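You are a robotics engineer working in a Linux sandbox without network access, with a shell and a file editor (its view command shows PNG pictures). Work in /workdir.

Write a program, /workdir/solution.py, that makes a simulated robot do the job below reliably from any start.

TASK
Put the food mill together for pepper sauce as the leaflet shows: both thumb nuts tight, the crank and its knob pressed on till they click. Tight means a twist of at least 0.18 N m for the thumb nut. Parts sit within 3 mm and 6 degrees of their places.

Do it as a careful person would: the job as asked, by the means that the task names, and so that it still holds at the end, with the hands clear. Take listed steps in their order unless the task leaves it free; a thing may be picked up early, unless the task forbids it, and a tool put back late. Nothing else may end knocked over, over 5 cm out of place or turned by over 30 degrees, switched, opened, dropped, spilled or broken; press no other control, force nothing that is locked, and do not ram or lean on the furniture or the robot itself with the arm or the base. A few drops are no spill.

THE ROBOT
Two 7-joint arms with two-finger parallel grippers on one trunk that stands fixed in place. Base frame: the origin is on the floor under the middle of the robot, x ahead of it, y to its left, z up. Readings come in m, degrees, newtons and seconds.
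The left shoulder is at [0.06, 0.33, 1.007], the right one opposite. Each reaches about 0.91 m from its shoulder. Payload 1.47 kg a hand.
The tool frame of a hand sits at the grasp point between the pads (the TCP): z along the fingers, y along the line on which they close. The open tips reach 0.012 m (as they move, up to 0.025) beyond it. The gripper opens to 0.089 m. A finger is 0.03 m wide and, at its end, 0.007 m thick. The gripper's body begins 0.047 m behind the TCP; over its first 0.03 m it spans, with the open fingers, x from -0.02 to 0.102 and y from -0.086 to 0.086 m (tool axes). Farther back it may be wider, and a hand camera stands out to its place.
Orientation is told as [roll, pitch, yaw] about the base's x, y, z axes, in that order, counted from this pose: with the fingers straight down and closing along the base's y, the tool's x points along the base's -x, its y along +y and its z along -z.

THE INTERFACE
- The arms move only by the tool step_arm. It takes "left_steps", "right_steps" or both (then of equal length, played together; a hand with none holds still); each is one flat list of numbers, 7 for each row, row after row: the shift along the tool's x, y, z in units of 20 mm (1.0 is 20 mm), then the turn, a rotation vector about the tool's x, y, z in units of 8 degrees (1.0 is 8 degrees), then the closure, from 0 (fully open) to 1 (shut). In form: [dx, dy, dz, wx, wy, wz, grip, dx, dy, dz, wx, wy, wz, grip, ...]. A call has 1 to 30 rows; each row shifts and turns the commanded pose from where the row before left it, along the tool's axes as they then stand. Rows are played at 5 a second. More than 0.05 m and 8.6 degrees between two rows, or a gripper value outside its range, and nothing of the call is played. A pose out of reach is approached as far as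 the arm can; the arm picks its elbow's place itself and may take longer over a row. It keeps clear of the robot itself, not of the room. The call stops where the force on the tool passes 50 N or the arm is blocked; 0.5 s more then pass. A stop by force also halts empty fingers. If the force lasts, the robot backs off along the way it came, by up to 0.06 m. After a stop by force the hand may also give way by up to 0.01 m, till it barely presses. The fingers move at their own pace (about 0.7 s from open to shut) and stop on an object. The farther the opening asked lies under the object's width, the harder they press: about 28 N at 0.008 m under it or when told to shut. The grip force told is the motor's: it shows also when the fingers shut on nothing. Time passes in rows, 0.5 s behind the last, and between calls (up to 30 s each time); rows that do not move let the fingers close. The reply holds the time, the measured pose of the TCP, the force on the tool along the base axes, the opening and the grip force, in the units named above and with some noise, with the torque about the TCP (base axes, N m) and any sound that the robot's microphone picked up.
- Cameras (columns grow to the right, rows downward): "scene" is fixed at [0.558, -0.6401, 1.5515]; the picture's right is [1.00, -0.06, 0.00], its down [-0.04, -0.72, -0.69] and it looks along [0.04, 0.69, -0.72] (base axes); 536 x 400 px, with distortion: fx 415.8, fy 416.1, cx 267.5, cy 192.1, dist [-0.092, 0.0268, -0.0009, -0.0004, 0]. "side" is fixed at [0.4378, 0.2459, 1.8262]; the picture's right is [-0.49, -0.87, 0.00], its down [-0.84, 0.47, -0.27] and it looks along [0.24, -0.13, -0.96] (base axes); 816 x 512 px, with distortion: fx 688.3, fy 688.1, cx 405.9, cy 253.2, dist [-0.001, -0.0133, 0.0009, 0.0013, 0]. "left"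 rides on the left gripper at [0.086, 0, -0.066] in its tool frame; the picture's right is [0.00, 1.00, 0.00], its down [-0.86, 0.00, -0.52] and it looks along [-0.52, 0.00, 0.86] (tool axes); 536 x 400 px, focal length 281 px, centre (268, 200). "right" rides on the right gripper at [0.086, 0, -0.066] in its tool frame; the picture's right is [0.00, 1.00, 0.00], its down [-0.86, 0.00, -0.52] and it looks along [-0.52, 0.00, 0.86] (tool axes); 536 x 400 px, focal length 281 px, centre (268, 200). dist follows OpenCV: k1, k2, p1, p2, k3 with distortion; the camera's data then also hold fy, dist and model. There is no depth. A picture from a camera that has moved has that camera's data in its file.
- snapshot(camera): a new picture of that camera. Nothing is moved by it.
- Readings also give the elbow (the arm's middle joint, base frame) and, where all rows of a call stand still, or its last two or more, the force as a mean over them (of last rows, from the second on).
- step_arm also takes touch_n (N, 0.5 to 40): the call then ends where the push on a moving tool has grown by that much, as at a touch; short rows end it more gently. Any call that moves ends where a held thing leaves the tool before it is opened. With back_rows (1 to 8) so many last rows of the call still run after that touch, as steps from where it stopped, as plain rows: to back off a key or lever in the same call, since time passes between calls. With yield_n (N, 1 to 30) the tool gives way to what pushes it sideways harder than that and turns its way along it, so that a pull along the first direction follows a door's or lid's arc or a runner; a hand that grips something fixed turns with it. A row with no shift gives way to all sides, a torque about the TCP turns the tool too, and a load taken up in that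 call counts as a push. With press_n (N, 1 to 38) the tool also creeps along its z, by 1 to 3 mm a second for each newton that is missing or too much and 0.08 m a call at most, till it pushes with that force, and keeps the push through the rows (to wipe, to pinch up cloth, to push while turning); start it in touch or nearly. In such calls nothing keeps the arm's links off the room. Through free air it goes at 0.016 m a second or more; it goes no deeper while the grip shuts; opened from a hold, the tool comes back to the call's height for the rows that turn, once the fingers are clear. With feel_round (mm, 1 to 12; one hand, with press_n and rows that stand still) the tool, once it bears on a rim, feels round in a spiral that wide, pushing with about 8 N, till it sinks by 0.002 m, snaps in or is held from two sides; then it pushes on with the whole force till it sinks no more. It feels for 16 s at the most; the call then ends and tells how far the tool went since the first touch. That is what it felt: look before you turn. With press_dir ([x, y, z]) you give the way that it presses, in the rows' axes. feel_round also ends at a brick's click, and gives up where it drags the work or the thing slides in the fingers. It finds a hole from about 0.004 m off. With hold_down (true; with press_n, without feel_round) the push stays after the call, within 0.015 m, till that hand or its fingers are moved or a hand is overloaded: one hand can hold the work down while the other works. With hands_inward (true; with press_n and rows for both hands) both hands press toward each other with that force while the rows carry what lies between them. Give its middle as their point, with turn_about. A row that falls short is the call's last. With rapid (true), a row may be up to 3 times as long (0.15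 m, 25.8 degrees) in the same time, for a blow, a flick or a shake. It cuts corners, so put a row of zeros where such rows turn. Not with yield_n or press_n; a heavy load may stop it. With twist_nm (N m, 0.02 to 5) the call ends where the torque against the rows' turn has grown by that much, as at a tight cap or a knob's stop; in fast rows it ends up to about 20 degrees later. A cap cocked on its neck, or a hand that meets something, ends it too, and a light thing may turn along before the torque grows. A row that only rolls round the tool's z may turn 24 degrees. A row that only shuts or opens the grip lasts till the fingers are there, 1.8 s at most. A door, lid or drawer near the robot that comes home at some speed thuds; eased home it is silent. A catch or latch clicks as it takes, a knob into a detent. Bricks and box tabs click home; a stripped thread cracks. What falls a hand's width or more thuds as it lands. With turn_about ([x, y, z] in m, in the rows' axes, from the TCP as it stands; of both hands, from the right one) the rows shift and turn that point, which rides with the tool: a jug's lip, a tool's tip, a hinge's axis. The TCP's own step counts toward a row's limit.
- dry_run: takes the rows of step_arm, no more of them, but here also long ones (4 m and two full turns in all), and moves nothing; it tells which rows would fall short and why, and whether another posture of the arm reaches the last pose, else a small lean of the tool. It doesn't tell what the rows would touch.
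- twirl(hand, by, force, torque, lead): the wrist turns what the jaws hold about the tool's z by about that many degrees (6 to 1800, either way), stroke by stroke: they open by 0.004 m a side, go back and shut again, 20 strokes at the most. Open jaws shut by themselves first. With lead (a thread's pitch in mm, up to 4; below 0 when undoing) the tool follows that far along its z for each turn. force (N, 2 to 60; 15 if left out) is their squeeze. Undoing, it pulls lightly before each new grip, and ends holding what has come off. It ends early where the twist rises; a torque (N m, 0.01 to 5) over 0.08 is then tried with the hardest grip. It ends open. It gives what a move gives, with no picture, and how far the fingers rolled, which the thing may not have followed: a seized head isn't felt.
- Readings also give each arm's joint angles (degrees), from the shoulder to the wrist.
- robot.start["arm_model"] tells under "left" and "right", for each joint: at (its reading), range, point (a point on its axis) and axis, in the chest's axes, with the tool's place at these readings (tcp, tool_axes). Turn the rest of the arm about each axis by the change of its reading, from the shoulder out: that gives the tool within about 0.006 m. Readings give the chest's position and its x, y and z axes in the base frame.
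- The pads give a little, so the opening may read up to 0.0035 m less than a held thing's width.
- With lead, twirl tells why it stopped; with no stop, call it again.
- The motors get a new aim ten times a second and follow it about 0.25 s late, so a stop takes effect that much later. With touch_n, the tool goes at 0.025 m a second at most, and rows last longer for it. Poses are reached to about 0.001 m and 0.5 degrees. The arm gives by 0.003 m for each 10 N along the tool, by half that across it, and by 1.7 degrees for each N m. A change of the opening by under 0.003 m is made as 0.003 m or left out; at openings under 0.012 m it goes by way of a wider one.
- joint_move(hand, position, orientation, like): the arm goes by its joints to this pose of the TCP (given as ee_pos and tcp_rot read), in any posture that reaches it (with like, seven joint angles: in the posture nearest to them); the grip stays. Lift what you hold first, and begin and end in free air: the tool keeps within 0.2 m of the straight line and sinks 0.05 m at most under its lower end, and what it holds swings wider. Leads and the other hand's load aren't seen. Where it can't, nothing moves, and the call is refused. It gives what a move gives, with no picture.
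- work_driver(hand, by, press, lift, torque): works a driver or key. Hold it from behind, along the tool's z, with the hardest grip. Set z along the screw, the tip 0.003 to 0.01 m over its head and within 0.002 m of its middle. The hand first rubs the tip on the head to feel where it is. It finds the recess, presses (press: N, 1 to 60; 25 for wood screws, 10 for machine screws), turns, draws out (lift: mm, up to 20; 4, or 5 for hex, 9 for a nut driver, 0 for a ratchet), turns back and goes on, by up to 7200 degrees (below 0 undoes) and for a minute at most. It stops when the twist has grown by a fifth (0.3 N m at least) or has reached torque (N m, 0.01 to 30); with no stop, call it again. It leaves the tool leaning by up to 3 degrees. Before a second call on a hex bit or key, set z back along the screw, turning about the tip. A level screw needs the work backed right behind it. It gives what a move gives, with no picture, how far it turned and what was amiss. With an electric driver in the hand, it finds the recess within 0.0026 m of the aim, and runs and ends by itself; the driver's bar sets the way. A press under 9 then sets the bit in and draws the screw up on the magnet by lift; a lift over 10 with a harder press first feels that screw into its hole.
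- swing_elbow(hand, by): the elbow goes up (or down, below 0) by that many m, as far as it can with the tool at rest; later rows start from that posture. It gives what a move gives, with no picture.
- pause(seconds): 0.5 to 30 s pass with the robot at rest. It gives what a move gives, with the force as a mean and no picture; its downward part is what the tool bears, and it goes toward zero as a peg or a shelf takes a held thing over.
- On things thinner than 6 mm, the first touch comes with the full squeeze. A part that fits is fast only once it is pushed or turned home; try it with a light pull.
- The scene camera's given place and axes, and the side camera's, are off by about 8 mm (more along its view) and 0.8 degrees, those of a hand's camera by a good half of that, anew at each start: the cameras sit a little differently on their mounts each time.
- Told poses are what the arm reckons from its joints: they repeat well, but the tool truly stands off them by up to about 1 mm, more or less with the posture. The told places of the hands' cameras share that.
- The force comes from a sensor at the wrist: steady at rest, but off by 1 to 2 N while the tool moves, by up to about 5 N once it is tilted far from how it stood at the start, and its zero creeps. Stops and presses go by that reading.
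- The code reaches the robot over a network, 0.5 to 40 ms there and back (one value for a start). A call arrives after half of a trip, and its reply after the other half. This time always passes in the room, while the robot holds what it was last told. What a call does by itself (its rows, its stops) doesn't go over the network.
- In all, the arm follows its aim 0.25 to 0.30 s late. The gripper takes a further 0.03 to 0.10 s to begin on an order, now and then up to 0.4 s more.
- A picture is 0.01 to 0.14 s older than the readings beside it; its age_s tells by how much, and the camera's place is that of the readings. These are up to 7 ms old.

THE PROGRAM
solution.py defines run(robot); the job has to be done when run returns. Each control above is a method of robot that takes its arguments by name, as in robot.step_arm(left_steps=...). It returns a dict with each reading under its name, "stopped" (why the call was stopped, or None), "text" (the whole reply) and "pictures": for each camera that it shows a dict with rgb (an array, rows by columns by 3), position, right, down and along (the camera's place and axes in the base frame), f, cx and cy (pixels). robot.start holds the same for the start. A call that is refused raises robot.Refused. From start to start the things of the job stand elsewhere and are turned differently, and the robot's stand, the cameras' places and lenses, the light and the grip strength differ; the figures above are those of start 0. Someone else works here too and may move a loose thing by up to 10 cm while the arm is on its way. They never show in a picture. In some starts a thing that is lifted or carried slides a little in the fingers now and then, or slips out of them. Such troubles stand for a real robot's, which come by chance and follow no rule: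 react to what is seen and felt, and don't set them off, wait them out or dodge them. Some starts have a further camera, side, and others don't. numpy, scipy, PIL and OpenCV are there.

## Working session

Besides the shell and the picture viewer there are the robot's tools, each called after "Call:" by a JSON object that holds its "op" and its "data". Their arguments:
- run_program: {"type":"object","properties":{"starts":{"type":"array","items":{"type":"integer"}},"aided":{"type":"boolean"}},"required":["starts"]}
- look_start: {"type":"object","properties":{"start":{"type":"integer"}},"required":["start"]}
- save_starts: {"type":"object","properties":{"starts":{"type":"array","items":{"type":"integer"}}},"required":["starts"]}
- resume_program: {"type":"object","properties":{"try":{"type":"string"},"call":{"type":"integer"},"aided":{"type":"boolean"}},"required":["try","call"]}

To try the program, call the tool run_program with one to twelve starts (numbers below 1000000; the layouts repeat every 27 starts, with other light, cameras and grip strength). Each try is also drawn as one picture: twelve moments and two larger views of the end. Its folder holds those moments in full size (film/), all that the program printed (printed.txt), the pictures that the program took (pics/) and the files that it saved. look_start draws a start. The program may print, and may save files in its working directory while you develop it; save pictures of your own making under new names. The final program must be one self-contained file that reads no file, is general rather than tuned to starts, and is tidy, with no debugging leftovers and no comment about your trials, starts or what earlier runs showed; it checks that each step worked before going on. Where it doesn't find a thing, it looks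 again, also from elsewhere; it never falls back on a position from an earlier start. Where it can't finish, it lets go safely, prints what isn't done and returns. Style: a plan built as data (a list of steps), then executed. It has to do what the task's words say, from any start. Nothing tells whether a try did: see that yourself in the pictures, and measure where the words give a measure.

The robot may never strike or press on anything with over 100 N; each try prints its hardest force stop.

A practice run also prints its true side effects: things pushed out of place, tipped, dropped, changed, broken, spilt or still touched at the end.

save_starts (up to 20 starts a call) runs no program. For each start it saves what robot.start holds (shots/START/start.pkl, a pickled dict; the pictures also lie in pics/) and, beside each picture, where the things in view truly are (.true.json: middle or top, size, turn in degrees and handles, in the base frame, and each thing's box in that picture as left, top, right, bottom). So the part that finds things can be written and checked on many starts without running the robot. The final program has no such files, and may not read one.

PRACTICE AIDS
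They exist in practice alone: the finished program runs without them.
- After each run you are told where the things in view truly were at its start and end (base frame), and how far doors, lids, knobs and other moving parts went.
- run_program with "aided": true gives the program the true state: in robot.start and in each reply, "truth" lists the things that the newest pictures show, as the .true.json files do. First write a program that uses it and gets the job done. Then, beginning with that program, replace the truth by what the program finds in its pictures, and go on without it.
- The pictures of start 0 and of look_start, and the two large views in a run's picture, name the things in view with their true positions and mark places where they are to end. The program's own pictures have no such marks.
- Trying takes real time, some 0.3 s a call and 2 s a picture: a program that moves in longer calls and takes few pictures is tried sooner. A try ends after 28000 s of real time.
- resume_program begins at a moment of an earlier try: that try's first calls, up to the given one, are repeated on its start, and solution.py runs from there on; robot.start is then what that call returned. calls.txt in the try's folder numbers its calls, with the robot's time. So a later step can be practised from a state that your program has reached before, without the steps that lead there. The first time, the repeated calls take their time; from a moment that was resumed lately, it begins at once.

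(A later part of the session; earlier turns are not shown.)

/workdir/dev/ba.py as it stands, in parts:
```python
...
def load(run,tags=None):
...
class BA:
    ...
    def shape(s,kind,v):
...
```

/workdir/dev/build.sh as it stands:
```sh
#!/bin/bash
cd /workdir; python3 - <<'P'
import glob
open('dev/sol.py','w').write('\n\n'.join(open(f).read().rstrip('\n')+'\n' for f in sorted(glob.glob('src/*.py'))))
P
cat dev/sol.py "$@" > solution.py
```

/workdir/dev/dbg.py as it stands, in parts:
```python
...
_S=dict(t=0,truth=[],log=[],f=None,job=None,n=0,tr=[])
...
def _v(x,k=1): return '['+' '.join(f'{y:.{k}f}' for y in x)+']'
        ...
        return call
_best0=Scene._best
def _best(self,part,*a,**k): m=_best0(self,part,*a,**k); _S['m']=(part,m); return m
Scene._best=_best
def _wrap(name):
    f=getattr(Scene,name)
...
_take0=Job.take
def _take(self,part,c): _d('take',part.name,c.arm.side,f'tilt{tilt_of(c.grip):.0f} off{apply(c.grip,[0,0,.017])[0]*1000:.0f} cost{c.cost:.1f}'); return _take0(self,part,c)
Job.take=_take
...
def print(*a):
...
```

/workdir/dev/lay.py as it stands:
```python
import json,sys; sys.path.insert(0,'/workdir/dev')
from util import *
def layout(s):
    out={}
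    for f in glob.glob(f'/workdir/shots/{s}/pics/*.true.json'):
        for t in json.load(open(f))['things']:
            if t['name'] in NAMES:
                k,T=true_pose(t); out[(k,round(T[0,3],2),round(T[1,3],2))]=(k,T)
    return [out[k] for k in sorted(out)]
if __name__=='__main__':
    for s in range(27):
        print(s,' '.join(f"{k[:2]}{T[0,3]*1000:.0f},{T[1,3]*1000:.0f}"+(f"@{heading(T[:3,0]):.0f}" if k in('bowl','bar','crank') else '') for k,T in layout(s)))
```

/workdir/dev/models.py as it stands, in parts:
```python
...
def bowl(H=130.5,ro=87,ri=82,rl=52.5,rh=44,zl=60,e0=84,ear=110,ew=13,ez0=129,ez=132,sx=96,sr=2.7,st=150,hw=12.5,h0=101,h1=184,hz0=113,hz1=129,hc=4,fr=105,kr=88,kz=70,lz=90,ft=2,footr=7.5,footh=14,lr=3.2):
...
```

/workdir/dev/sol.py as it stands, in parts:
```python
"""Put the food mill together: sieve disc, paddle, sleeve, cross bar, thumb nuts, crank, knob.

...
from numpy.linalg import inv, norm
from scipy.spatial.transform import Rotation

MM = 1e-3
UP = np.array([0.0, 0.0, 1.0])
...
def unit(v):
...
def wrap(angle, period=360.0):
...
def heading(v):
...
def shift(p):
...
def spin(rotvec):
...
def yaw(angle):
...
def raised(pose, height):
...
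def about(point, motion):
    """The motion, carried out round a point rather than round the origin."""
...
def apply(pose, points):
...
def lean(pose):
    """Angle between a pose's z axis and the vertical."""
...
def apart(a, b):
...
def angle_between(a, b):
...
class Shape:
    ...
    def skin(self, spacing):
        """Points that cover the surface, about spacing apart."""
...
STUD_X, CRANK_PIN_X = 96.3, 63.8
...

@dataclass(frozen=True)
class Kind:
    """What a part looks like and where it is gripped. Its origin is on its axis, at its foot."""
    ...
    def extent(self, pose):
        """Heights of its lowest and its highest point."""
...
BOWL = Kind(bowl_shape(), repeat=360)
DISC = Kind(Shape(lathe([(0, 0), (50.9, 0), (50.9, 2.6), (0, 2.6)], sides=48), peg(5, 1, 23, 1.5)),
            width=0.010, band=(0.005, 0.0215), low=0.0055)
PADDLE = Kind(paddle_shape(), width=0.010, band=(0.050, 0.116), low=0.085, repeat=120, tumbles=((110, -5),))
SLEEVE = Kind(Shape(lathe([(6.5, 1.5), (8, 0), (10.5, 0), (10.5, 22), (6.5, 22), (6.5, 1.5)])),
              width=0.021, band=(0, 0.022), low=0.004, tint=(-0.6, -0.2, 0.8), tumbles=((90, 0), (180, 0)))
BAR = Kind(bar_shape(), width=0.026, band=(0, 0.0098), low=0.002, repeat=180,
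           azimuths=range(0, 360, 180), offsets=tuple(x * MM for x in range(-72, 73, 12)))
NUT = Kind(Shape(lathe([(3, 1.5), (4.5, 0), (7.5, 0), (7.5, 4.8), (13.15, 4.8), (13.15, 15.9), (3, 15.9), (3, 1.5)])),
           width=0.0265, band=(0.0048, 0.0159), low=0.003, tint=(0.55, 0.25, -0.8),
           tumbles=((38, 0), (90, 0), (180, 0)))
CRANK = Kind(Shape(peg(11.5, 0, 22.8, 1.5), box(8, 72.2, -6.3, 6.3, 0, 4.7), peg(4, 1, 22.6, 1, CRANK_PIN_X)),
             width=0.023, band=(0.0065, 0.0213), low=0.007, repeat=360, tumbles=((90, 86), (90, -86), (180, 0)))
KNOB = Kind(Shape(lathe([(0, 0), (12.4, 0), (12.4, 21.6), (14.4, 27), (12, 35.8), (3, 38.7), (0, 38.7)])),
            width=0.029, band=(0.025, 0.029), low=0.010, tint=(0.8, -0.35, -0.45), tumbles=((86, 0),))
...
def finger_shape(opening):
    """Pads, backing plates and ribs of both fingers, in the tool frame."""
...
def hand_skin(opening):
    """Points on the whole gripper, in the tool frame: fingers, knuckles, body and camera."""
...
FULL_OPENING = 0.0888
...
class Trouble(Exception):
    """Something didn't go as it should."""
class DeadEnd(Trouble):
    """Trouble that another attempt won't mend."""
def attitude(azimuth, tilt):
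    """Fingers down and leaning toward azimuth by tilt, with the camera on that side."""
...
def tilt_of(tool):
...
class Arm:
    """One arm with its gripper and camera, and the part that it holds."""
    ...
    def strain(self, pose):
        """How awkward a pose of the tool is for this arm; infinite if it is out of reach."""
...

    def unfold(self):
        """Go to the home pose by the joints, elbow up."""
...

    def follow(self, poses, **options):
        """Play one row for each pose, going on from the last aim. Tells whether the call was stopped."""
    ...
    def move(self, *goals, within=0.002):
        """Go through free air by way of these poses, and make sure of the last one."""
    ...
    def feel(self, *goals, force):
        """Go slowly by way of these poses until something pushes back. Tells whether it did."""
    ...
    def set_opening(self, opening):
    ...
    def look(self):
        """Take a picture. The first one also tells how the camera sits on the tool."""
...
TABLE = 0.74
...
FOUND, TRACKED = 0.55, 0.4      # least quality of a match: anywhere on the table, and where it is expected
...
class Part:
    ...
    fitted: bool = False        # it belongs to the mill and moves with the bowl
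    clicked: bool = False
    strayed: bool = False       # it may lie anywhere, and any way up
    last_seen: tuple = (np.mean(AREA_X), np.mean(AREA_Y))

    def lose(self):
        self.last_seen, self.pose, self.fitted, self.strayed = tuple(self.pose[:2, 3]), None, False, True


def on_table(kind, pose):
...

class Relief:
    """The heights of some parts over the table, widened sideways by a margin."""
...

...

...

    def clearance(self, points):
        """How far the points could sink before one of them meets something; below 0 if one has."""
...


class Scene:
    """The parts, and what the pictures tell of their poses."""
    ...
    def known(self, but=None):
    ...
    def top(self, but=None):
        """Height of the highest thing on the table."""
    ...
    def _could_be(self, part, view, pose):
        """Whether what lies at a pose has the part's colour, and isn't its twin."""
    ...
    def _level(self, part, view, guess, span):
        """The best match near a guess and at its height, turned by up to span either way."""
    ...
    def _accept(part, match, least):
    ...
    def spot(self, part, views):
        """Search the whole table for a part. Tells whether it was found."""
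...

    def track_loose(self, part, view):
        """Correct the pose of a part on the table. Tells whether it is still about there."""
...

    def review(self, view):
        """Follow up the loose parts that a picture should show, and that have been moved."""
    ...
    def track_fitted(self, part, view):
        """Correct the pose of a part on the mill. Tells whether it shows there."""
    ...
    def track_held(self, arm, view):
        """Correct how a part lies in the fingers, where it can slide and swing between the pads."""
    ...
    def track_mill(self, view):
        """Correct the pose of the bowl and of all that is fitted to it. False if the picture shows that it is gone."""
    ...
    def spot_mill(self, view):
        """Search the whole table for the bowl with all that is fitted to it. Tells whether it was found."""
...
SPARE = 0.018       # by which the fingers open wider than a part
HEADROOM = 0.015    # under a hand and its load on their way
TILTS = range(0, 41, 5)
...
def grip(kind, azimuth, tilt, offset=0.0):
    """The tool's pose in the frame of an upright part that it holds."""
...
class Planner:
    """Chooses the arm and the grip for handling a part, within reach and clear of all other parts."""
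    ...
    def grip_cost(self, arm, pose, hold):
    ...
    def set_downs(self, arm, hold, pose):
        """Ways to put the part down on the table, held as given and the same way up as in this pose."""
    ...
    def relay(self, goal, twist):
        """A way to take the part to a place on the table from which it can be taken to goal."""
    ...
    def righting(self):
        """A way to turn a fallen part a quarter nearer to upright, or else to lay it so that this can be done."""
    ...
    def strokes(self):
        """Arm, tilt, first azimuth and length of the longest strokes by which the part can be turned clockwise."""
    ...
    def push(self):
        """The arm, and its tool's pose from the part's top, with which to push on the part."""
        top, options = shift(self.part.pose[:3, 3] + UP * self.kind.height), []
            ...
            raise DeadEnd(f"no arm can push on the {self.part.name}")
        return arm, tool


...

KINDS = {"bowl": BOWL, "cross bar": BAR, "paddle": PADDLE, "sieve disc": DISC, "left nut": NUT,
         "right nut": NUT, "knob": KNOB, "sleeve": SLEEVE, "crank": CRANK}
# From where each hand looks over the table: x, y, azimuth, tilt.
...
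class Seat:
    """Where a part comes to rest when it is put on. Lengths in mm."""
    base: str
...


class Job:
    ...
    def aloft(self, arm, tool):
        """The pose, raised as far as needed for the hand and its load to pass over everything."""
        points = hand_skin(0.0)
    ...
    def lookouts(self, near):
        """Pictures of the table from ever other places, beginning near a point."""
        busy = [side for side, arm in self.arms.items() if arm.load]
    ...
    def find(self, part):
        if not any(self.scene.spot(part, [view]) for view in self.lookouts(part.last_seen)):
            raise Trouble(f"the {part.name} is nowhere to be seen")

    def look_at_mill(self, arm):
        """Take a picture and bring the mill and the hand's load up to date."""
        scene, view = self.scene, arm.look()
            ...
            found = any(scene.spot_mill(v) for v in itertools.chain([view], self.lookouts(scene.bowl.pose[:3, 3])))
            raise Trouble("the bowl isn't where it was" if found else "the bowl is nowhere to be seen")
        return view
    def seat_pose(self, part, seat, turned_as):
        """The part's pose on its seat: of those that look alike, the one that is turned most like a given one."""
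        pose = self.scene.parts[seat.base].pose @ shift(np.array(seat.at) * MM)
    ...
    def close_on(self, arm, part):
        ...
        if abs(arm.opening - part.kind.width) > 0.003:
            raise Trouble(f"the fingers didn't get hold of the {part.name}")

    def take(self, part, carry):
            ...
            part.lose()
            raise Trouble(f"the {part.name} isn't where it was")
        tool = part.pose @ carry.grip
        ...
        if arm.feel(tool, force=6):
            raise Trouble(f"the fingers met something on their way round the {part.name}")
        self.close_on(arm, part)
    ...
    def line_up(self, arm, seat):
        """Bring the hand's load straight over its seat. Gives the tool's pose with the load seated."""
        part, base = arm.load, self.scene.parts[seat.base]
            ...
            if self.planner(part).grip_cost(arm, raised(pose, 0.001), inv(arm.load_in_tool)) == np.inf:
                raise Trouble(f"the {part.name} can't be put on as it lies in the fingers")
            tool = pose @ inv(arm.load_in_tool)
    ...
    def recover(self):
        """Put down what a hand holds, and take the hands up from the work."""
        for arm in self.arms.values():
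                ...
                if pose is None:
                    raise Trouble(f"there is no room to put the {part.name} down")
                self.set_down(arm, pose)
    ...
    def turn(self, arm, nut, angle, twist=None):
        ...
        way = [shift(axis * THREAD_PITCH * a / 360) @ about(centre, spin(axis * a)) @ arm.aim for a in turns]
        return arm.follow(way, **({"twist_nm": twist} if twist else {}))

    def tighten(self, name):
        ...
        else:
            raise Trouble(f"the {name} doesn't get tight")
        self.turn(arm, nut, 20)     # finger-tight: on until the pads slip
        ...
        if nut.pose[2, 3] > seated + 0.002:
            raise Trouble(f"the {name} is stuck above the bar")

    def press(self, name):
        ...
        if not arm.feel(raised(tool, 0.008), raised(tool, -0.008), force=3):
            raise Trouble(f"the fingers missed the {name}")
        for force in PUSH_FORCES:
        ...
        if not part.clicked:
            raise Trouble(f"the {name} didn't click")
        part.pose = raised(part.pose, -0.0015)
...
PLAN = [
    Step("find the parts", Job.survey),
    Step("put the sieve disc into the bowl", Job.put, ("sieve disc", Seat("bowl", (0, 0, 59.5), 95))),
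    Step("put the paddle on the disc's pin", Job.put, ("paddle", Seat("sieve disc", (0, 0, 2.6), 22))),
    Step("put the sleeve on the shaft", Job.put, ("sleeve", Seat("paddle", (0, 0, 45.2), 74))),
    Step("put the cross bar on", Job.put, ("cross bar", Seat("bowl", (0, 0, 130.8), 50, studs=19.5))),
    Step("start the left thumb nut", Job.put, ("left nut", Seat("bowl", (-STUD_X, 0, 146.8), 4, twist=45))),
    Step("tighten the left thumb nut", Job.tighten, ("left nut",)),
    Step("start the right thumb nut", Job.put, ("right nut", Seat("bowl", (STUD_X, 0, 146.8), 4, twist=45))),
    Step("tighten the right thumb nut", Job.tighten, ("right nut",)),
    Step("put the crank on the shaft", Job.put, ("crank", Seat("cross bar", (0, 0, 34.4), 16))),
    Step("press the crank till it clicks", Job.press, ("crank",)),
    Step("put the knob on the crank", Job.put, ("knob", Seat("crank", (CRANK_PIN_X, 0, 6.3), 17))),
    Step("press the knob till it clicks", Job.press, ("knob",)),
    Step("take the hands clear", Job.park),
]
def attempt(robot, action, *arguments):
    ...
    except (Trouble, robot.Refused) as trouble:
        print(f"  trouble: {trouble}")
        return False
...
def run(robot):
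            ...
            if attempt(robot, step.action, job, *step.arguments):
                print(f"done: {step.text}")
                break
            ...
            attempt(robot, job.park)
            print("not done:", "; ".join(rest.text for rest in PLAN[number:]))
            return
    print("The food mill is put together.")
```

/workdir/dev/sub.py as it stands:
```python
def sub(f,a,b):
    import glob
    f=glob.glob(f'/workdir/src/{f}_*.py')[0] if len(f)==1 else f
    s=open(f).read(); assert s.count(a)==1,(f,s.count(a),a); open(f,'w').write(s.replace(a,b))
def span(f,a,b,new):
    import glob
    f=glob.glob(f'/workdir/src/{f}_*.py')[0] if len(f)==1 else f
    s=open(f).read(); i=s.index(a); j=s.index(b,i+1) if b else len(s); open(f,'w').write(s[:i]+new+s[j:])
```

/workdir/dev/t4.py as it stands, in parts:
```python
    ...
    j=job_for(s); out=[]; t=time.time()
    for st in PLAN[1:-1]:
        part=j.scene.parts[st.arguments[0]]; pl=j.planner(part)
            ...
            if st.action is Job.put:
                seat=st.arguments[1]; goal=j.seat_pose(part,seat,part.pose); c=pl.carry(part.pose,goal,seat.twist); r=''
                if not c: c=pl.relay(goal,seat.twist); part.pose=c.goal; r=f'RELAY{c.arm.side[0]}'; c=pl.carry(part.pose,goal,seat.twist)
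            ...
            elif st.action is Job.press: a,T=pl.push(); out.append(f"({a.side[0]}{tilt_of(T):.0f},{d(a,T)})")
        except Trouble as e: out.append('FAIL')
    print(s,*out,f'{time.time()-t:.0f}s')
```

```bash
cd /workdir; cat > src/f_job.py <<'EOF'
# ---------------------------------------------------------------- the job

@dataclass(frozen=True)
class Seat:
    """Where a part comes to rest when it is put on. Lengths in mm."""
    base: str
    at: tuple               # in the base's frame
    depth: float            # from where it can first touch anything down to its rest
    studs: float = 0.0      # height over its rest at which it has to find the studs
    twist: float = 0.0      # turn that starts it on a thread
    travel: float = 0.0     # by which it then sinks as it is screwed or pressed home


KINDS = {"bowl": BOWL, "cross bar": BAR, "paddle": PADDLE, "sieve disc": DISC, "left nut": NUT,
         "right nut": NUT, "knob": KNOB, "sleeve": SLEEVE, "crank": CRANK}
SEATS = {
    "sieve disc": Seat("bowl", (0, 0, 59.5), depth=95),
    "paddle": Seat("sieve disc", (0, 0, 2.6), depth=22),
    "sleeve": Seat("paddle", (0, 0, 45.2), depth=74),
    "cross bar": Seat("bowl", (0, 0, 130.8), depth=50, studs=19.5),
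    "left nut": Seat("bowl", (-STUD_X, 0, 146.8), depth=4, twist=45, travel=6),
    "right nut": Seat("bowl", (STUD_X, 0, 146.8), depth=4, twist=45, travel=6),
    "crank": Seat("cross bar", (0, 0, 34.4), depth=16, travel=1.5),
    "knob": Seat("crank", (CRANK_PIN_X, 0, 6.3), depth=17, travel=1.5),
}
# From where each hand looks over the table: x, y, azimuth, tilt.
OVER_THE_MILL = (0.66, 0.11, -20, 30)
VIEWPOINTS = {"right": [(0.72, -0.18, 0, 30), (0.59, -0.20, 0, 24)],
              "left": [(0.72, 0.32, 0, 30), (0.59, 0.33, 0, 24), OVER_THE_MILL]}
THREAD_PITCH = 1 * MM
TIGHT_TWIST = 0.21                      # N m
LOBE = 65                               # turn that takes the pads over a whole lobe of a nut
PUSH_FORCES = (10, 17, 24, 31, 38)      # N
ATTEMPTS = 12


class Job:
    def __init__(self, robot):
        self.arms = {side: Arm(robot, side) for side in VIEWPOINTS}
        self.scene = Scene(KINDS)

    def planner(self, part):
        return Planner(self.scene, list(self.arms.values()), part)

    # ---- getting about

    def aloft(self, arm, tool):
        """The pose, raised as far as needed for the hand and its load to pass over everything."""
        lowest = apply(tool, arm.bulk())[:, 2].min()
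        return raised(tool, max(self.scene.top(but=arm.load) + HEADROOM - lowest, 0))

    def fly(self, arm, goal, opening=None):
        """Go up, across and down to goal: empty over everything, with a load no higher than it takes."""
        ends = np.array([[*pose[:3, 3], heading(pose[:3, 0]), tilt_of(pose)] for pose in (arm.pose, goal)])
        change = ends[1] - ends[0]
        stations = np.linspace(*ends, int(max(norm(change[:2]) / arm.pace, norm(change[3:]) / 8)) + 2)
        tools = [shift(station[:3]) @ attitude(*station[3:]) for station in stations]
        if arm.load:
            relief, bulk = Relief(self.scene.known(but=arm.load), arm.pace), arm.bulk()
            heights = [tool[2, 3] + HEADROOM - relief.clearance(apply(tool, bulk)) for tool in tools]
        else:
            heights = [self.aloft(arm, tool)[2, 3] for tool in tools]
        heights = maximum_filter1d(heights, 3)
        heights[[0, -1]] = np.maximum(heights[[0, -1]], ends[:, 2])
        stations[:, 2] = np.minimum(np.maximum.accumulate(heights), np.maximum.accumulate(heights[::-1])[::-1])
        arm.move(*(arm.within_reach(station[:3], *station[3:]) for station in stations))
        if opening is not None:
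            arm.set_opening(opening)
        if apart(arm.aim, goal) > MM or angle_between(arm.aim, goal) > 0.5:
            arm.move(goal)

    def park(self, but=None):
        for arm in self.arms.values():
            if arm is not but and apart(arm.pose, arm.home) > 0.02:
                self.fly(arm, arm.home)

    def travel(self, arm, goal, opening=None):
        self.park(but=arm)
        self.fly(arm, goal, opening)

    # ---- looking

    def look_from(self, side, x, y, azimuth, tilt):
        arm = self.arms[side]
        goal = self.aloft(arm, arm.within_reach([x, y, TABLE + 0.275], azimuth, tilt))
        self.travel(arm, goal, None if arm.load else FULL_OPENING)
        return arm.look()

    def lookouts(self, near, asides=(0, 1, -1)):
        """Pictures of the table from ever other places, beginning near a point."""
        busy = [side for side, arm in self.arms.items() if arm.load]
        places = [(side, *place) for side in busy or VIEWPOINTS for place in VIEWPOINTS[side]]
        places.sort(key=lambda place: np.hypot(place[1] + 0.04 - near[0], place[2] - near[1]))
        for aside, (side, x, y, azimuth, tilt) in itertools.product(asides, places):
            yield self.look_from(side, x, y + 0.17 * aside, azimuth + 20 * aside, tilt)

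    def look_at_mill(self, arm):
        """Take a picture and bring the mill and the hand's load up to date."""
        scene, view = self.scene, arm.look()
        if arm.load:
            scene.track_held(arm, view)
        if not scene.track_mill(view):
            found = any(scene.spot_mill(v) for v in itertools.chain([view], self.lookouts(scene.bowl.pose[:3, 3])))
            raise Trouble("the bowl isn't where it was" if found else "the bowl is nowhere to be seen")
        return view

    def check_fitted(self, arm, part):
        if not self.scene.track_fitted(part, self.look_at_mill(arm)):
            part.lose()
            raise Trouble(f"the {part.name} doesn't show on its seat")

    def seat_pose(self, part, turned_as):
        """The part's pose on its seat: of those that look alike, the one that is turned most like a given one."""
        seat, repeat = SEATS[part.name], part.kind.repeat
        place = apply(self.scene.parts[seat.base].pose, np.array(seat.at) * MM) - UP * part.sunk
        turn, ahead = heading(turned_as[:3, 0]), heading(self.scene.bowl.pose[:3, 0])
        return shift(place) @ yaw(turn + wrap(ahead - turn, repeat) if repeat else turn)

    def found_on_seat(self, part):
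        """Look closely at a missing part's seat. Tells whether the part is on it."""
        pose = self.seat_pose(part, self.scene.bowl.pose)
        access = self.planner(part).carry(pose, pose)
        if not access:
            return False
        self.travel(access.arm, raised(pose @ access.grip, 0.06), FULL_OPENING)
        return self.scene.spot_fitted(part, self.look_at_mill(access.arm), pose)

    def find(self, part):
        def found_on_table(asides):
            return any(self.scene.spot(part, [view]) for view in self.lookouts(part.last_seen, asides))

        if not (found_on_table([0]) or part.strayed and self.found_on_seat(part) or found_on_table([1, -1])):
            raise DeadEnd(f"the {part.name} is nowhere to be seen")

    # ---- handling

    def reach_round(self, arm, part, tool):
        """Lower the open fingers to either side of a part."""
        arm.move(clear_of(part, tool, 0.006), within=0.001)
        if arm.feel(tool, force=6):
            raise Trouble(f"the fingers met something on their way round the {part.name}")

    def close_on(self, arm, part):
        arm.set_opening(0)
        if abs(arm.opening - part.kind.width) > 0.003:
            part.lose()
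            raise Trouble(f"the fingers didn't get hold of the {part.name}")

    def let_go(self, arm, part):
        arm.load = None
        arm.set_opening(part.kind.width + SPARE)
        arm.move(clear_of(part, arm.pose, 0.02))

    def take(self, part, carry):
        arm, planned = carry.arm, part.pose
        self.travel(arm, clear_of(part, planned @ carry.grip, 0.03), part.kind.width + SPARE)
        view = arm.look()
        if not self.scene.track_loose(part, view):
            part.lose()
            raise Trouble(f"the {part.name} isn't where it was")
        self.scene.review(view)
        if (apart(planned, part.pose) > 0.025 or angle_between(planned, part.pose) > 25
                or self.planner(part).grip_cost(arm, part.pose, carry.grip) == np.inf):
            raise Trouble(f"the {part.name} needs another grip")
        self.reach_round(arm, part, part.pose @ carry.grip)
        self.close_on(arm, part)
        arm.load, arm.load_in_tool, part.sunk = part, inv(carry.grip), 0.0

    def set_down(self, carry):
        arm, part, tool = carry.arm, carry.arm.load, carry.goal @ carry.grip
        self.travel(arm, raised(tool, HEADROOM))
        arm.feel(raised(tool, -0.008), force=4)
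        self.let_go(arm, part)
        part.pose = settled(part.kind, carry.goal)
        if not self.scene.track_loose(part, arm.look()):
            part.lose()

    def line_up(self, arm):
        """Bring the hand's load straight over its seat. Gives the tool's pose with the load seated."""
        part, seat = arm.load, SEATS[arm.load.name]
        for _ in range(4):
            view = self.look_at_mill(arm)
            if seat.base == "crank":
                self.scene.track_fitted(self.scene.parts[seat.base], view)
            pose = self.seat_pose(part, part.pose)
            if self.planner(part).grip_cost(arm, raised(pose, 0.001), inv(arm.load_in_tool)) == np.inf:
                raise Trouble(f"the {part.name} can't be put on as it lies in the fingers")
            tool = pose @ inv(arm.load_in_tool)
            hover = raised(tool, (seat.depth + 6) * MM)
            if apart(arm.pose, hover) < 0.002 and angle_between(arm.pose, hover) < 2:
                break
            arm.move(hover, within=0.001)
        return tool

    def lower_onto_seat(self, arm):
        part, seat = arm.load, SEATS[arm.load.name]
        for _ in range(3):
            tool, hover = self.line_up(arm), arm.pose
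            way = [raised(tool, (seat.depth + 2) * MM)]
            if seat.studs:
                axis, sway = self.seat_pose(part, part.pose)[:3, 3], (0, 0.7, 1.4, 0.7, 0, -0.7, -1.4, -0.7, 0, 0.7, 0)
                way += [raised(about(axis, yaw(a)) @ tool, (seat.studs - 0.6 * i) * MM) for i, a in enumerate(sway)]
            arm.feel(*way, raised(tool, -0.005), force=8 if seat.studs else 4)
            part.clicked = arm.heard_click
            self.look_at_mill(arm)
            seen_there = apart(part.pose, self.seat_pose(part, part.pose)) < 0.005 and lean(part.pose) < 6
            if part.clicked or seen_there and arm.pose[2, 3] < tool[2, 3] + 0.0025:
                return
            arm.move(hover)
        raise Trouble(f"the {part.name} doesn't go down onto its seat")

    def fetch(self, part):
        """Find a part and pick it up; before that, stand it up or lay it elsewhere if need be.

        Gives the way to carry it to its seat, or None if it is there already.
        """
        for _ in range(6):
            if part.pose is None:
                self.find(part)
            if part.fitted:
                return None
            planner, goal, twist = self.planner(part), self.seat_pose(part, part.pose), SEATS[part.name].twist
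            upright = lean(part.pose) < 5
            carry = upright and planner.carry(part.pose, goal, twist)
            if carry:
                self.take(part, carry)
                return carry
            detour = planner.relay(goal, twist) if upright else planner.righting()
            if not detour:
                part.lose()
                raise Trouble(f"no hand gets at the {part.name} where it lies")
            self.take(part, detour)
            self.set_down(detour)
        raise Trouble(f"the {part.name} doesn't stand ready")

    def turn(self, arm, nut, angle, twist=None, drift=np.zeros(3)):
        """Turn the hand clockwise round a nut, following its thread. Tells whether the twist grew by that much."""
        upright = lean(arm.aim) > 178
        centre, axis, step = (arm.aim[:3, 3], arm.aim[:3, 2], 23) if upright else (nut.pose[:3, 3], -UP, 8.4)
        way = [shift((axis * THREAD_PITCH * angle / 360 + drift) * u) @ about(centre, spin(axis * angle * u)) @ arm.aim
               for u in np.linspace(0, 1, int(abs(angle) / step) + 2)[1:]]
        return arm.follow(way, **({"twist_nm": twist} if twist else {}))

    def recover(self):
        """Put down what a hand holds, and take the hands up from the work."""
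        for arm in self.arms.values():
            if arm.load:
                part, hold = arm.load, inv(arm.load_in_tool)
                carry = next(self.planner(part).set_downs(arm, hold, settled(part.kind, part.pose)), None)
                if not carry:
                    raise DeadEnd(f"there is no room to put the {part.name} down")
                self.set_down(carry)
            elif arm.closure == 1 and arm.opening > 0.003:
                arm.set_opening(arm.opening + SPARE)
            self.fly(arm, self.aloft(arm, arm.pose))

    # ---- the steps

    def survey(self):
        for arm in self.arms.values():
            if arm.mount is None:
                arm.unfold()
        views = [self.look_from(side, *place) for side, places in VIEWPOINTS.items() for place in places]
        for part in self.scene.parts.values():
            if part.pose is None and not self.scene.spot(part, views):
                self.find(part)
        left, right, shoulder = self.scene.parts["left nut"], self.scene.parts["right nut"], self.arms["left"].shoulder
        left.pose, right.pose = sorted((left.pose, right.pose), key=lambda pose: norm(pose[:3, 3] - shoulder))

    def put(self, name):
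        part, seat = self.scene.parts[name], SEATS[name]
        carry = self.fetch(part)
        if not carry:
            return
        arm = carry.arm
        self.travel(arm, raised(carry.goal @ carry.grip, seat.depth * MM + HEADROOM))
        self.lower_onto_seat(arm)
        if seat.twist:
            self.turn(arm, part, seat.twist, TIGHT_TWIST)
        part.pose, part.fitted = self.seat_pose(part, part.pose), True
        self.let_go(arm, part)
        self.check_fitted(arm, part)

    def tighten(self, name):
        """Run a nut down, stroke by stroke, until it has twice resisted the twist that counts as tight."""
        self.put(name)
        nut, travel = self.scene.parts[name], SEATS[name].travel * MM
        arm, tilt, azimuth, stroke = self.planner(nut).strokes()
        hold, opening = grip(NUT, azimuth, tilt), NUT.width + 0.014
        self.travel(arm, raised(shift(nut.pose[:3, 3]) @ hold, 0.03), opening)
        self.check_fitted(arm, nut)
        self.reach_round(arm, nut, shift(nut.pose[:3, 3]) @ hold)
        first, refusals = nut.pose, 0
        for _ in range(int(9 * 360 / stroke) + 4):
            self.check_fitted(arm, nut)
            tool = shift(nut.pose[:3, 3]) @ hold
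            if apart(arm.pose, tool) > 0.001 or angle_between(arm.pose, tool) > 1:
                arm.move(tool)
            idle_twist = arm.twist
            self.close_on(arm, nut)
            if refusals == 2:
                break
            # The light bowl follows the fingers, so each stroke also leads it back to its place.
            drift = np.clip((first - nut.pose)[:3, 3] * [0.5, 0.5, 0], -0.0015, 0.0015)
            resisted = self.turn(arm, nut, stroke, max(TIGHT_TWIST - (arm.twist - idle_twist), 0.05), drift)
            turned = wrap(azimuth - heading(arm.pose[:3, 0]) - 120) + 120
            sunk = min(THREAD_PITCH * turned / 360, travel - nut.sunk)
            nut.pose, nut.sunk = raised(nut.pose, -sunk), nut.sunk + sunk
            refusals = resisted * (refusals + 1 if turned < LOBE else 1)
            arm.set_opening(opening)
            self.turn(arm, nut, -turned)
        else:
            raise Trouble(f"the {name} doesn't get tight")
        self.turn(arm, nut, min(LOBE, stroke))      # as tight as the pads can turn it
        self.let_go(arm, nut)
        if nut.sunk < travel - 0.002:
            raise Trouble(f"the {name} is stuck above the bar")

    def press(self, name):
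        """Push on a part with the shut fingers, harder and harder, until it clicks."""
        self.put(name)
        part = self.scene.parts[name]
        if not part.clicked:
            arm, hold = self.planner(part).push()
            self.travel(arm, raised(shift(part.pose[:3, 3]) @ hold, 0.02), part.kind.width + SPARE)
            self.check_fitted(arm, part)
            tool = shift(part.pose[:3, 3]) @ hold
            arm.set_opening(0)
            if not arm.feel(raised(tool, 0.008), raised(tool, -0.008), force=3):
                raise Trouble(f"the fingers missed the {name}")
            for force in PUSH_FORCES:
                if arm.heard_click:
                    break
                sideways = ((tool - arm.pose)[:3, 3] + 0.3 * MM * arm.force) * [1, 1, 0]
                arm.aim = arm.pose
                arm.follow([shift(np.clip(sideways, -0.002, 0.002)) @ arm.pose] * 5,
                           press_n=force, press_dir=(-arm.pose[2, :3]).tolist(), hold_down=True)
            part.clicked = arm.heard_click
            arm.move(raised(tool, 0.02))
        if not part.clicked:
            raise Trouble(f"the {name} didn't click")
        part.sunk = SEATS[name].travel * MM
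        part.pose = raised(part.pose, -part.sunk)

    def straighten(self):
        """Turn the crank by its knob until it lies along the bar."""
        crank, knob = self.scene.parts["crank"], self.scene.parts["knob"]
        self.put(knob.name)
        for _ in range(4):
            hub = self.seat_pose(crank, crank.pose)
            askew = wrap(heading((knob.pose - hub)[:3, 3]) - heading(hub[:3, 0]))
            motion = about(hub[:3, 3], yaw(-askew))
            carry = self.planner(knob).carry(knob.pose, motion @ knob.pose)
            if not carry:
                raise DeadEnd("no hand gets at the knob")
            arm, before = carry.arm, knob.pose
            self.travel(arm, clear_of(knob, knob.pose @ carry.grip, 0.03), KNOB.width + SPARE)
            self.check_fitted(arm, knob)
            if abs(askew) < 2:
                return
        raise Trouble("the crank doesn't stay along the bar")


@dataclass(frozen=True)
class Step:
    text: str
    action: object
    arguments: tuple = ()


PLAN = [
    Step("find the parts", Job.survey),
    Step("put the sieve disc into the bowl", Job.put, ("sieve disc",)),
    Step("put the paddle on the disc's pin", Job.put, ("paddle",)),
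    Step("put the sleeve on the shaft", Job.put, ("sleeve",)),
    Step("put the cross bar on", Job.put, ("cross bar",)),
    Step("start the left thumb nut", Job.put, ("left nut",)),
    Step("tighten the left thumb nut", Job.tighten, ("left nut",)),
    Step("start the right thumb nut", Job.put, ("right nut",)),
    Step("tighten the right thumb nut", Job.tighten, ("right nut",)),
    Step("put the crank on the shaft", Job.put, ("crank",)),
    Step("press the crank till it clicks", Job.press, ("crank",)),
    Step("put the knob on the crank", Job.put, ("knob",)),
    Step("press the knob till it clicks", Job.press, ("knob",)),
    Step("see that the crank lies along the bar", Job.straighten),
    Step("take the hands clear", Job.park),
]


def carry_out(robot, job, step):
    """Attempt a step until it works, and print what gets in its way. Tells whether it worked."""
    for attempt in range(ATTEMPTS):
        try:
            if attempt:
                job.recover()
            step.action(job, *step.arguments)
        except (Trouble, robot.Refused) as trouble:
            print(f"  trouble: {trouble}")
            if isinstance(trouble, DeadEnd):
                break
        else:
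            print(f"done: {step.text}")
            return True
    return False


def run(robot):
    job = Job(robot)
    for number, step in enumerate(PLAN):
        if not carry_out(robot, job, step):
            for way_out in (Step("let go", Job.recover), PLAN[-1]):
                carry_out(robot, job, way_out)
            print("not done:", "; ".join(rest.text for rest in PLAN[number:-1]))
            return
    print("The food mill is put together.")
EOF
cd dev; python3 - <<'P'
from sub import *
span('f','    def straighten(self):','@dataclass(frozen=True)\nclass Step','''    def straighten(self):
        """Turn the crank by its knob until it lies along the bar."""
        self.press("knob")
        crank, knob = self.scene.parts["crank"], self.scene.parts["knob"]
        access = self.planner(knob).carry(knob.pose, knob.pose)
        if not access:
            raise DeadEnd("no hand gets at the knob")
        arm = access.arm
        self.travel(arm, clear_of(knob, knob.pose @ access.grip, 0.03), KNOB.width + SPARE)
        for _ in range(4):
            self.check_fitted(arm, knob)
            hub = self.seat_pose(crank, crank.pose)
            askew = wrap(heading((knob.pose - hub)[:3, 3]) - heading(hub[:3, 0]))
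            if abs(askew) < 2:
                return
            tool, motion = knob.pose @ access.grip, about(hub[:3, 3], yaw(-askew))
            self.reach_round(arm, knob, tool)
            self.close_on(arm, knob)
            arm.move(motion @ tool)
            crank.pose, knob.pose = hub, motion @ knob.pose
            self.let_go(arm, knob)
        raise Trouble("the crank doesn't stay along the bar")


''')
sub('f','''        part.sunk = SEATS[name].travel * MM
        part.pose = raised(part.pose, -part.sunk)
''','''        part.sink(SEATS[name].travel * MM)
''')
sub('f','''            sunk = min(THREAD_PITCH * turned / 360, travel - nut.sunk)
            nut.pose, nut.sunk = raised(nut.pose, -sunk), nut.sunk + sunk
''','''            nut.sink(min(nut.sunk + THREAD_PITCH * turned / 360, travel))
''')
sub('a','from scipy.spatial.transform','from scipy.ndimage import maximum_filter1d\nfrom scipy.spatial.transform')
sub('c','''    def unfold(self):''','''    def within_reach(self, place, azimuth, tilt):
        """The tool's pose at a place, with the tilt nearest to the given one that the arm can take there."""
        changes = sorted(range(-60, 61, 3), key=abs)
        poses = (shift(place) @ attitude(azimuth, tilt + change) for change in changes)
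        return next((pose for pose in poses if self.strain(pose) < np.inf), shift(place) @ attitude(azimuth, tilt))

    def bulk(self):
        """Points on the gripper and its load, in the tool frame."""
        if not self.load:
            return hand_skin(0.0)
        return np.r_[hand_skin(self.load.kind.width), apply(self.load_in_tool, self.load.kind.shape.skin(0.003))]

    def unfold(self):''')
sub('d','''    clicked: bool = False
''','''    sunk: float = 0.0           # how far it has been screwed or pressed down
    clicked: bool = False
''')
sub('d','''    def lose(self):''','''    def sink(self, depth):
        self.pose, self.sunk = raised(self.pose, self.sunk - depth), depth

    def lose(self):''')
sub('d','''class Relief:''','''def settled(kind, pose):
    """The pose into which a part falls when it is let go on the table in this one."""
    rest = min([0, *(tipped for tipped, _ in kind.tumbles)], key=lambda tipped: abs(tipped - lean(pose)))
    fall = spin(unit(np.cross(UP, pose[:3, 2])) * (rest - lean(pose)))
    return on_table(kind, about(apply(pose, UP * kind.height / 2), fall) @ pose)


class Relief:''')
sub('d','''    def track_loose(self''','''    def spot_fitted(self, part, view, seat):
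        """Search for a part at its seat. Tells whether it was found."""
        match = self._level(part, view, seat, part.kind.repeat / 2)
        part.fitted = (match.quality > 0 and apart(match.pose, seat) < 0.004
                       and self._could_be(part, view, match.pose) and self._accept(part, match, FOUND))
        return part.fitted

    def track_loose(self''')
sub('e','''@dataclass
class Carry:''','''def clear_of(part, tool, gap):
    """The tool's pose, raised until the fingers are by a gap higher than the part."""
    tips = apply(tool, finger_shape(part.kind.width).corners)[:, 2].min()
    return raised(tool, part.kind.extent(part.pose)[1] + gap - tips)


@dataclass
class Carry:''')
sub('e','''        """The arm, and its tool's pose from the part's top, with which to push on the part."""''','''        """The arm, and its tool's pose from the part's foot, with which to push on the part's top."""''')
sub('e','        return arm, tool','        return arm, raised(tool, self.kind.height)')
sub('/workdir/dev/dbg.py','''_best0=Scene._best
def _best(self,part,*a,**k): m=_best0(self,part,*a,**k); _S['m']=(part,m); return m
Scene._best=_best
''','''def _rec(name):
    f=getattr(Scene,name)
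    def g(self,part,*a,**k): m=f(self,part,*a,**k); _S['m']=(part,m); return m
    setattr(Scene,name,g)
_rec('_near'); _rec('_anywhere')
_acc0=Scene._accept
def _acc(part,m,least): _S['m']=(part,m); return _acc0(part,m,least)
Scene._accept=staticmethod(_acc)
''')
sub('/workdir/dev/dbg.py',"f'tilt{tilt_of(c.grip):.0f} off{apply(c.grip,[0,0,.017])[0]*1000:.0f} cost{c.cost:.1f}')","f'tilt{tilt_of(part.pose@c.grip):.0f}>{tilt_of(c.goal@c.grip):.0f} az{heading((part.pose@c.grip)[:3,0]):.0f}>{heading((c.goal@c.grip)[:3,0]):.0f} from{_v(part.pose[:3,3]*1000,0)} to{_v(c.goal[:3,3]*1000,0)} lean{lean(part.pose):.0f}>{lean(c.goal):.0f} cost{c.cost:.1f}')")
sub('/workdir/dev/t4.py',"PLAN[1:-1]","PLAN[1:-2]")
sub('/workdir/dev/t4.py',"seat=st.arguments[1]; goal=j.seat_pose(part,seat,part.pose)","seat=SEATS[part.name]; goal=j.seat_pose(part,part.pose)")
sub('/workdir/dev/t4.py',"except Trouble as e","except (Trouble,AttributeError) as e")
P
cd ..; bash dev/build.sh dev/dbg.py; cd dev; nproc; python3 -c "
from sol import *
for k,v in KINDS.items():
    if v.band: print(k,[None if (g:=grip(v,0,t)) is None else tuple(np.round(apply(inv(g),UP*np.mean(v.band))[[0,2]]*1000).astype(int).tolist()) for t in TILTS])
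"; time python3 t4.py
```

```text
2
cross bar [(0, 23), (-7, 23), (-9, 23), (-10, 23), (-12, 23), (-12, 23), (-12, 23), (-12, 23), (-13, 22)]
paddle [(0, 28), (0, 29), (-6, 29), (-7, 29), (-10, 29), (-11, 29), (-13, 28), (-16, 26), (-16, 26)]
sieve disc [(0, 18), (-8, 18), (-10, 18), (-10, 18), (-9, 19), (-10, 19), (-10, 19), (-10, 19), (-9, 19)]
left nut [(0, 19), (-7, 19), (-9, 19), (-10, 19), (-10, 19), (-10, 19), (-10, 19), (-10, 19), (-10, 19)]
right nut [(0, 19), (-7, 19), (-9, 19), (-10, 19), (-10, 19), (-10, 19), (-10, 19), (-10, 19), (-10, 19)]
knob [(0, 9), (0, 10), (0, 11), (-1, 11), (-1, 12), (-2, 12), (-2, 13), (-2, 13), (-3, 12)]
sleeve [(0, 19), (-5, 19), (-8, 19), (-9, 19), (-10, 19), (-10, 19), (-10, 20), (-10, 20), (-10, 19)]
crank [(0, 19), (-6, 19), (-9, 19), (-10, 19), (-10, 19), (-10, 20), (-10, 20), (-10, 20), (-10, 20)]
0 l15:-4>-4 l15:-0>-32 l15:20>-10 l20:-2>-92o-3c3 l15:-46>-1 [l0,240] r15:11>41 [r20,150] l20:-20>-47 (l10,30) r20:11>11 (r20,60) 2s
1 l15:-8>-8 l20:-25>1 l15:3>3 l15:-2>-89o-52c6 l30:-38>7 [l0,240] r15:15>45 [r15,120] r25:36>16 (l10,30) r15:17>32 (r20,45) 1s
2 l15:-11>-11 l15:-6>-31 l15:10>-5 r20:2>89o-51c6 l15:-37>8 [l0,240] r15:16>46 [r0,240] r20:11>44 (r20,45) r15:24>24 (r15,60) 1s
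3 l15:-13>-13 l15:-1>-28 l15:-7>-7 l15:6>-88o8c2 l15:-12>3 [l0,240] r15:13>43 [r20,120] l20:-30>-28 (l10,30) r20:9>9 (r20,45) 1s
4 l15:2>2 l25:-9>-5 l15:2>2 r20:7>85o-51c6 l15:-37>8 [l0,240] r15:12>42 [r0,240] r20:32>25 (r20,60) r15:20>20 (r15,60) 1s
5 l15:3>-12 l15:-16>4 l15:11>-4 FAIL l15:-46>-1 [l0,240] r15:3>48 [r15,150] r15:69>64 (r20,75) r25:18>18 (r10,75) 1s
6 l15:0>-15 l25:-9>8 l15:-1>-1 r15:6>83o-64c6 l25:-38>7 [l0,240] r15:2>47 [r0,240] r20:10>38 (r20,60) r15:14>14 (r15,75) 1s
7 l15:-8>-23 l15:-27>2 l15:4>4 l25:6>-88o8c3 l15:-40>5 [l0,240] r20:6>51 [l25,120] l25:-37>-13 (l15,30) r25:15>15 (r30,60) 1s
8 l15:-2>-2 l15:-2>2 l15:-9>-9 r20:1>92o45c6 l15:-34>-4 [l0,240] r15:10>40 [r0,240] r15:33>17 (r15,60) r15:12>12 (r10,60) 1s
9 l15:-0>-15 l15:-2>-32 l15:15>-0 l30:-6>-92o-65c8 l15:-35>10 [l0,240] r15:27>42 [l15,150] r25:54>43 (l10,30) r15:15>30 (r20,60) 1s
10 l15:-5>-5 l20:-8>-26 l15:14>-1 l15:2>-86o-40c5 l15:-39>6 [l0,240] r15:-8>52 [r10,150] r20:20>49 (r20,45) r15:20>20 (r15,45) 1s
11 l15:6>-9 l15:4>-14 l15:5>-10 r20:6>91o21c4 l15:-39>6 [l0,240] r15:13>43 [r0,240] r15:33>31 (r20,75) r15:18>18 (r15,75) 1s
12 l15:-2>-2 l30:-10>-3 l15:-33>-33 l30:-7>-93o-65c8 l25:-47>13 [l0,240] r15:-13>47 [r10,150] r20:11>27 (r25,60) r15:20>20 (r20,75) 1s
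13 l15:2>-13 l15:-7>13 l15:9>-6 r15:6>88o-40c5 l15:-40>5 [l0,240] r15:32>47 [r0,240] r20:13>28 (r20,60) r35:19>19 (r15,75) 1s
14 l15:6>6 l15:0>-21 l15:10>-5 l30:-8>-96o-41c7 l15:-45>-0 [l0,240] r15:7>52 [l15,120] r25:33>24 (l10,15) r20:13>13 (r25,60) 1s
15 l15:1>-14 l15:-14>-14 l15:6>-9 r25:-2>91o44c6 l15:-46>-1 [l0,240] l15:-42>-12 [r0,240] r15:28>31 (r20,60) r30:10>10 (r15,75) 1s
16 l15:-1>-1 l15:-13>-21 l15:12>-3 r20:-1>99o33c8 l15:-39>6 [l0,240] r15:5>50 [r0,240] r15:31>24 (r20,75) r25:15>15 (r15,75) 1s
17 l15:-2>13 l15:-17>-0 l15:1>1 l20:0>-90o-63c7 l15:-39>6 [l0,240] r15:32>47 [r15,120] l30:-34>-30 (l10,15) r20:13>13 (r20,45) 1s
18 l15:-0>-15 l15:-25>-6 l15:8>-7 l25:0>-81o8c3 l15:-38>7 [l0,240] r15:14>44 [r10,150] r20:21>24 (r20,60) r20:17>17 (r15,60) 1s
19 l15:-1>-1 l15:-11>-23 l15:0>0 l15:-4>-83o8c2 l15:-40>5 [l0,240] r15:22>52 [r10,150] r20:42>22 (r20,60) r15:12>12 (r15,45) 1s
20 l15:0>0 l20:-16>-11 l15:-1>-1 l25:2>-86o-40c6 l15:-34>11 [l0,240] r15:20>50 [l0,240] r20:16>49 (r20,45) r15:11>11 (r15,45) 1s
21 l15:-8>-8 l15:-20>-16 l15:3>3 l15:3>-91o8c2 l15:-56>4 [l0,240] r15:17>47 [l15,150] l30:-22>-31 (l10,30) r15:15>15 (r20,60) 1s
22 l15:9>-6 l20:-14>0 l15:4>4 l30:-1>-90o7c4 l15:-37>8 [l5,150] r20:-20>40 [r30,120] l20:-36>-30 (l15,0) r25:15>15 (r25,45) 1s
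23 l15:-5>-20 l20:-23>7 l15:9>-6 l25:2>-83o8c3 l15:-44>1 [l0,240] r15:10>40 [r10,150] l20:-33>-23 (r20,60) r20:21>21 (r15,45) 1s
24 l15:4>4 l20:-21>-1 l15:10>-5 l25:-2>-91o8c5 l15:-42>3 [l10,150] l25:-43>-13 [l35,120] l20:-38>-61 (l20,15) r25:16>31 (r30,45) 1s
25 l15:1>1 l15:-11>-10 l15:-0>-0 l30:0>-85o-65c10 l15:-47>-2 [l0,240] r15:12>42 [r20,150] r20:37>20 (r25,60) r15:17>17 (r20,60) 1s
26 l15:-0>-30 l20:-7>-6 l15:1>1 l15:-1>-96o-28c5 l15:-50>10 [l0,240] r15:17>47 [l0,240] l20:-21>-36 (r25,60) r15:9>9 (r15,45) 1s
real	0m29.901s
user	0m28.749s
sys	0m0.460s
```

```bash
cd /workdir; ls -la src solution.py; cd dev; python3 - <<'P'
from t4 import *
j=job_for(5)
for n in('sieve disc','paddle','sleeve'):
    p=j.scene.parts[n]; p.pose=j.seat_pose(p,p.pose); p.fitted=True
p=j.scene.parts['cross bar']; pl=j.planner(p); goal=j.seat_pose(p,p.pose)
print({n:np.round(q.pose[:2,3],3).tolist() for n,q in j.scene.parts.items()},heading(p.pose[:3,0]),heading(goal[:3,0]))
print(pl.carry(p.pose,goal)); c=pl.carry(p.pose,p.pose); print(c and (c.arm.side,c.cost))
for i,pose in enumerate(pl.free_poses(p.pose)):
    a=pl.carry(p.pose,pose); b=pl.carry(pose,goal)
    print(np.round(pose[:2,3],2),round(heading(pose[:3,0])),a and round(a.cost,1),b and round(b.cost,1))
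    if i>25: break
P
```

```text
-rw-r--r-- 1 agent agent 74082 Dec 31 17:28 solution.py

src:
total 88
drwxr-xr-x 2 agent agent  4096 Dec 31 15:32 .
drwxr-xr-x 8 agent agent  4096 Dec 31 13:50 ..
-rw-r--r-- 1 agent agent 12878 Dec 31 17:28 a_geom.py
-rw-r--r-- 1 agent agent  9758 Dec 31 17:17 b_vision.py
-rw-r--r-- 1 agent agent  6597 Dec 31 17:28 c_arm.py
-rw-r--r-- 1 agent agent 10186 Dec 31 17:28 d_scene.py
-rw-r--r-- 1 agent agent  9597 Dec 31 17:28 e_grips.py
-rw-r--r-- 1 agent agent 19924 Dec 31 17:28 f_job.py
{'bowl': [0.673, 0.088], 'cross bar': [0.689, -0.063], 'paddle': [0.673, 0.088], 'sieve disc': [0.673, 0.088], 'left nut': [0.558, -0.143], 'right nut': [0.578, -0.238], 'knob': [0.823, -0.173], 'sleeve': [0.673, 0.088], 'crank': [0.647, -0.176]} -3.0000000000000004 -86.0
None
None
[ 0.7  -0.09] -3 None 6.0
[ 0.7  -0.09] 177 None 6.0
[ 0.67 -0.09] -3 None 3.9
[ 0.67 -0.09] -18 None 6.1
[ 0.67 -0.09] 162 None 6.1
[ 0.67 -0.09] 177 None 3.9
[ 0.73 -0.06] 12 None 8.6
[ 0.73 -0.06] 27 None 6.9
[ 0.73 -0.06] -153 None 6.9
[ 0.73 -0.06] -168 None 8.6
[ 0.73 -0.09] -3 None 7.6
[ 0.73 -0.09] 12 None 7.4
[ 0.73 -0.09] -168 None 7.4
[ 0.73 -0.09] 177 None 7.6
[ 0.64 -0.06] 162 None 8.3
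[ 0.64 -0.09] -18 None 2.8
[ 0.64 -0.09] -33 None 5.4
[ 0.64 -0.09] 147 None 5.4
[ 0.64 -0.09] 162 None 2.8
[ 0.67 -0.12] -33 None 2.6
[ 0.67 -0.12] 147 None 2.6
[ 0.76 -0.06] 12 None None
[ 0.76 -0.06] 27 None 7.7
[ 0.76 -0.06] 42 None 5.3
[ 0.76 -0.06] 57 None 3.6
[ 0.76 -0.06] -123 None 3.6
[ 0.76 -0.06] -138 None 5.3
```

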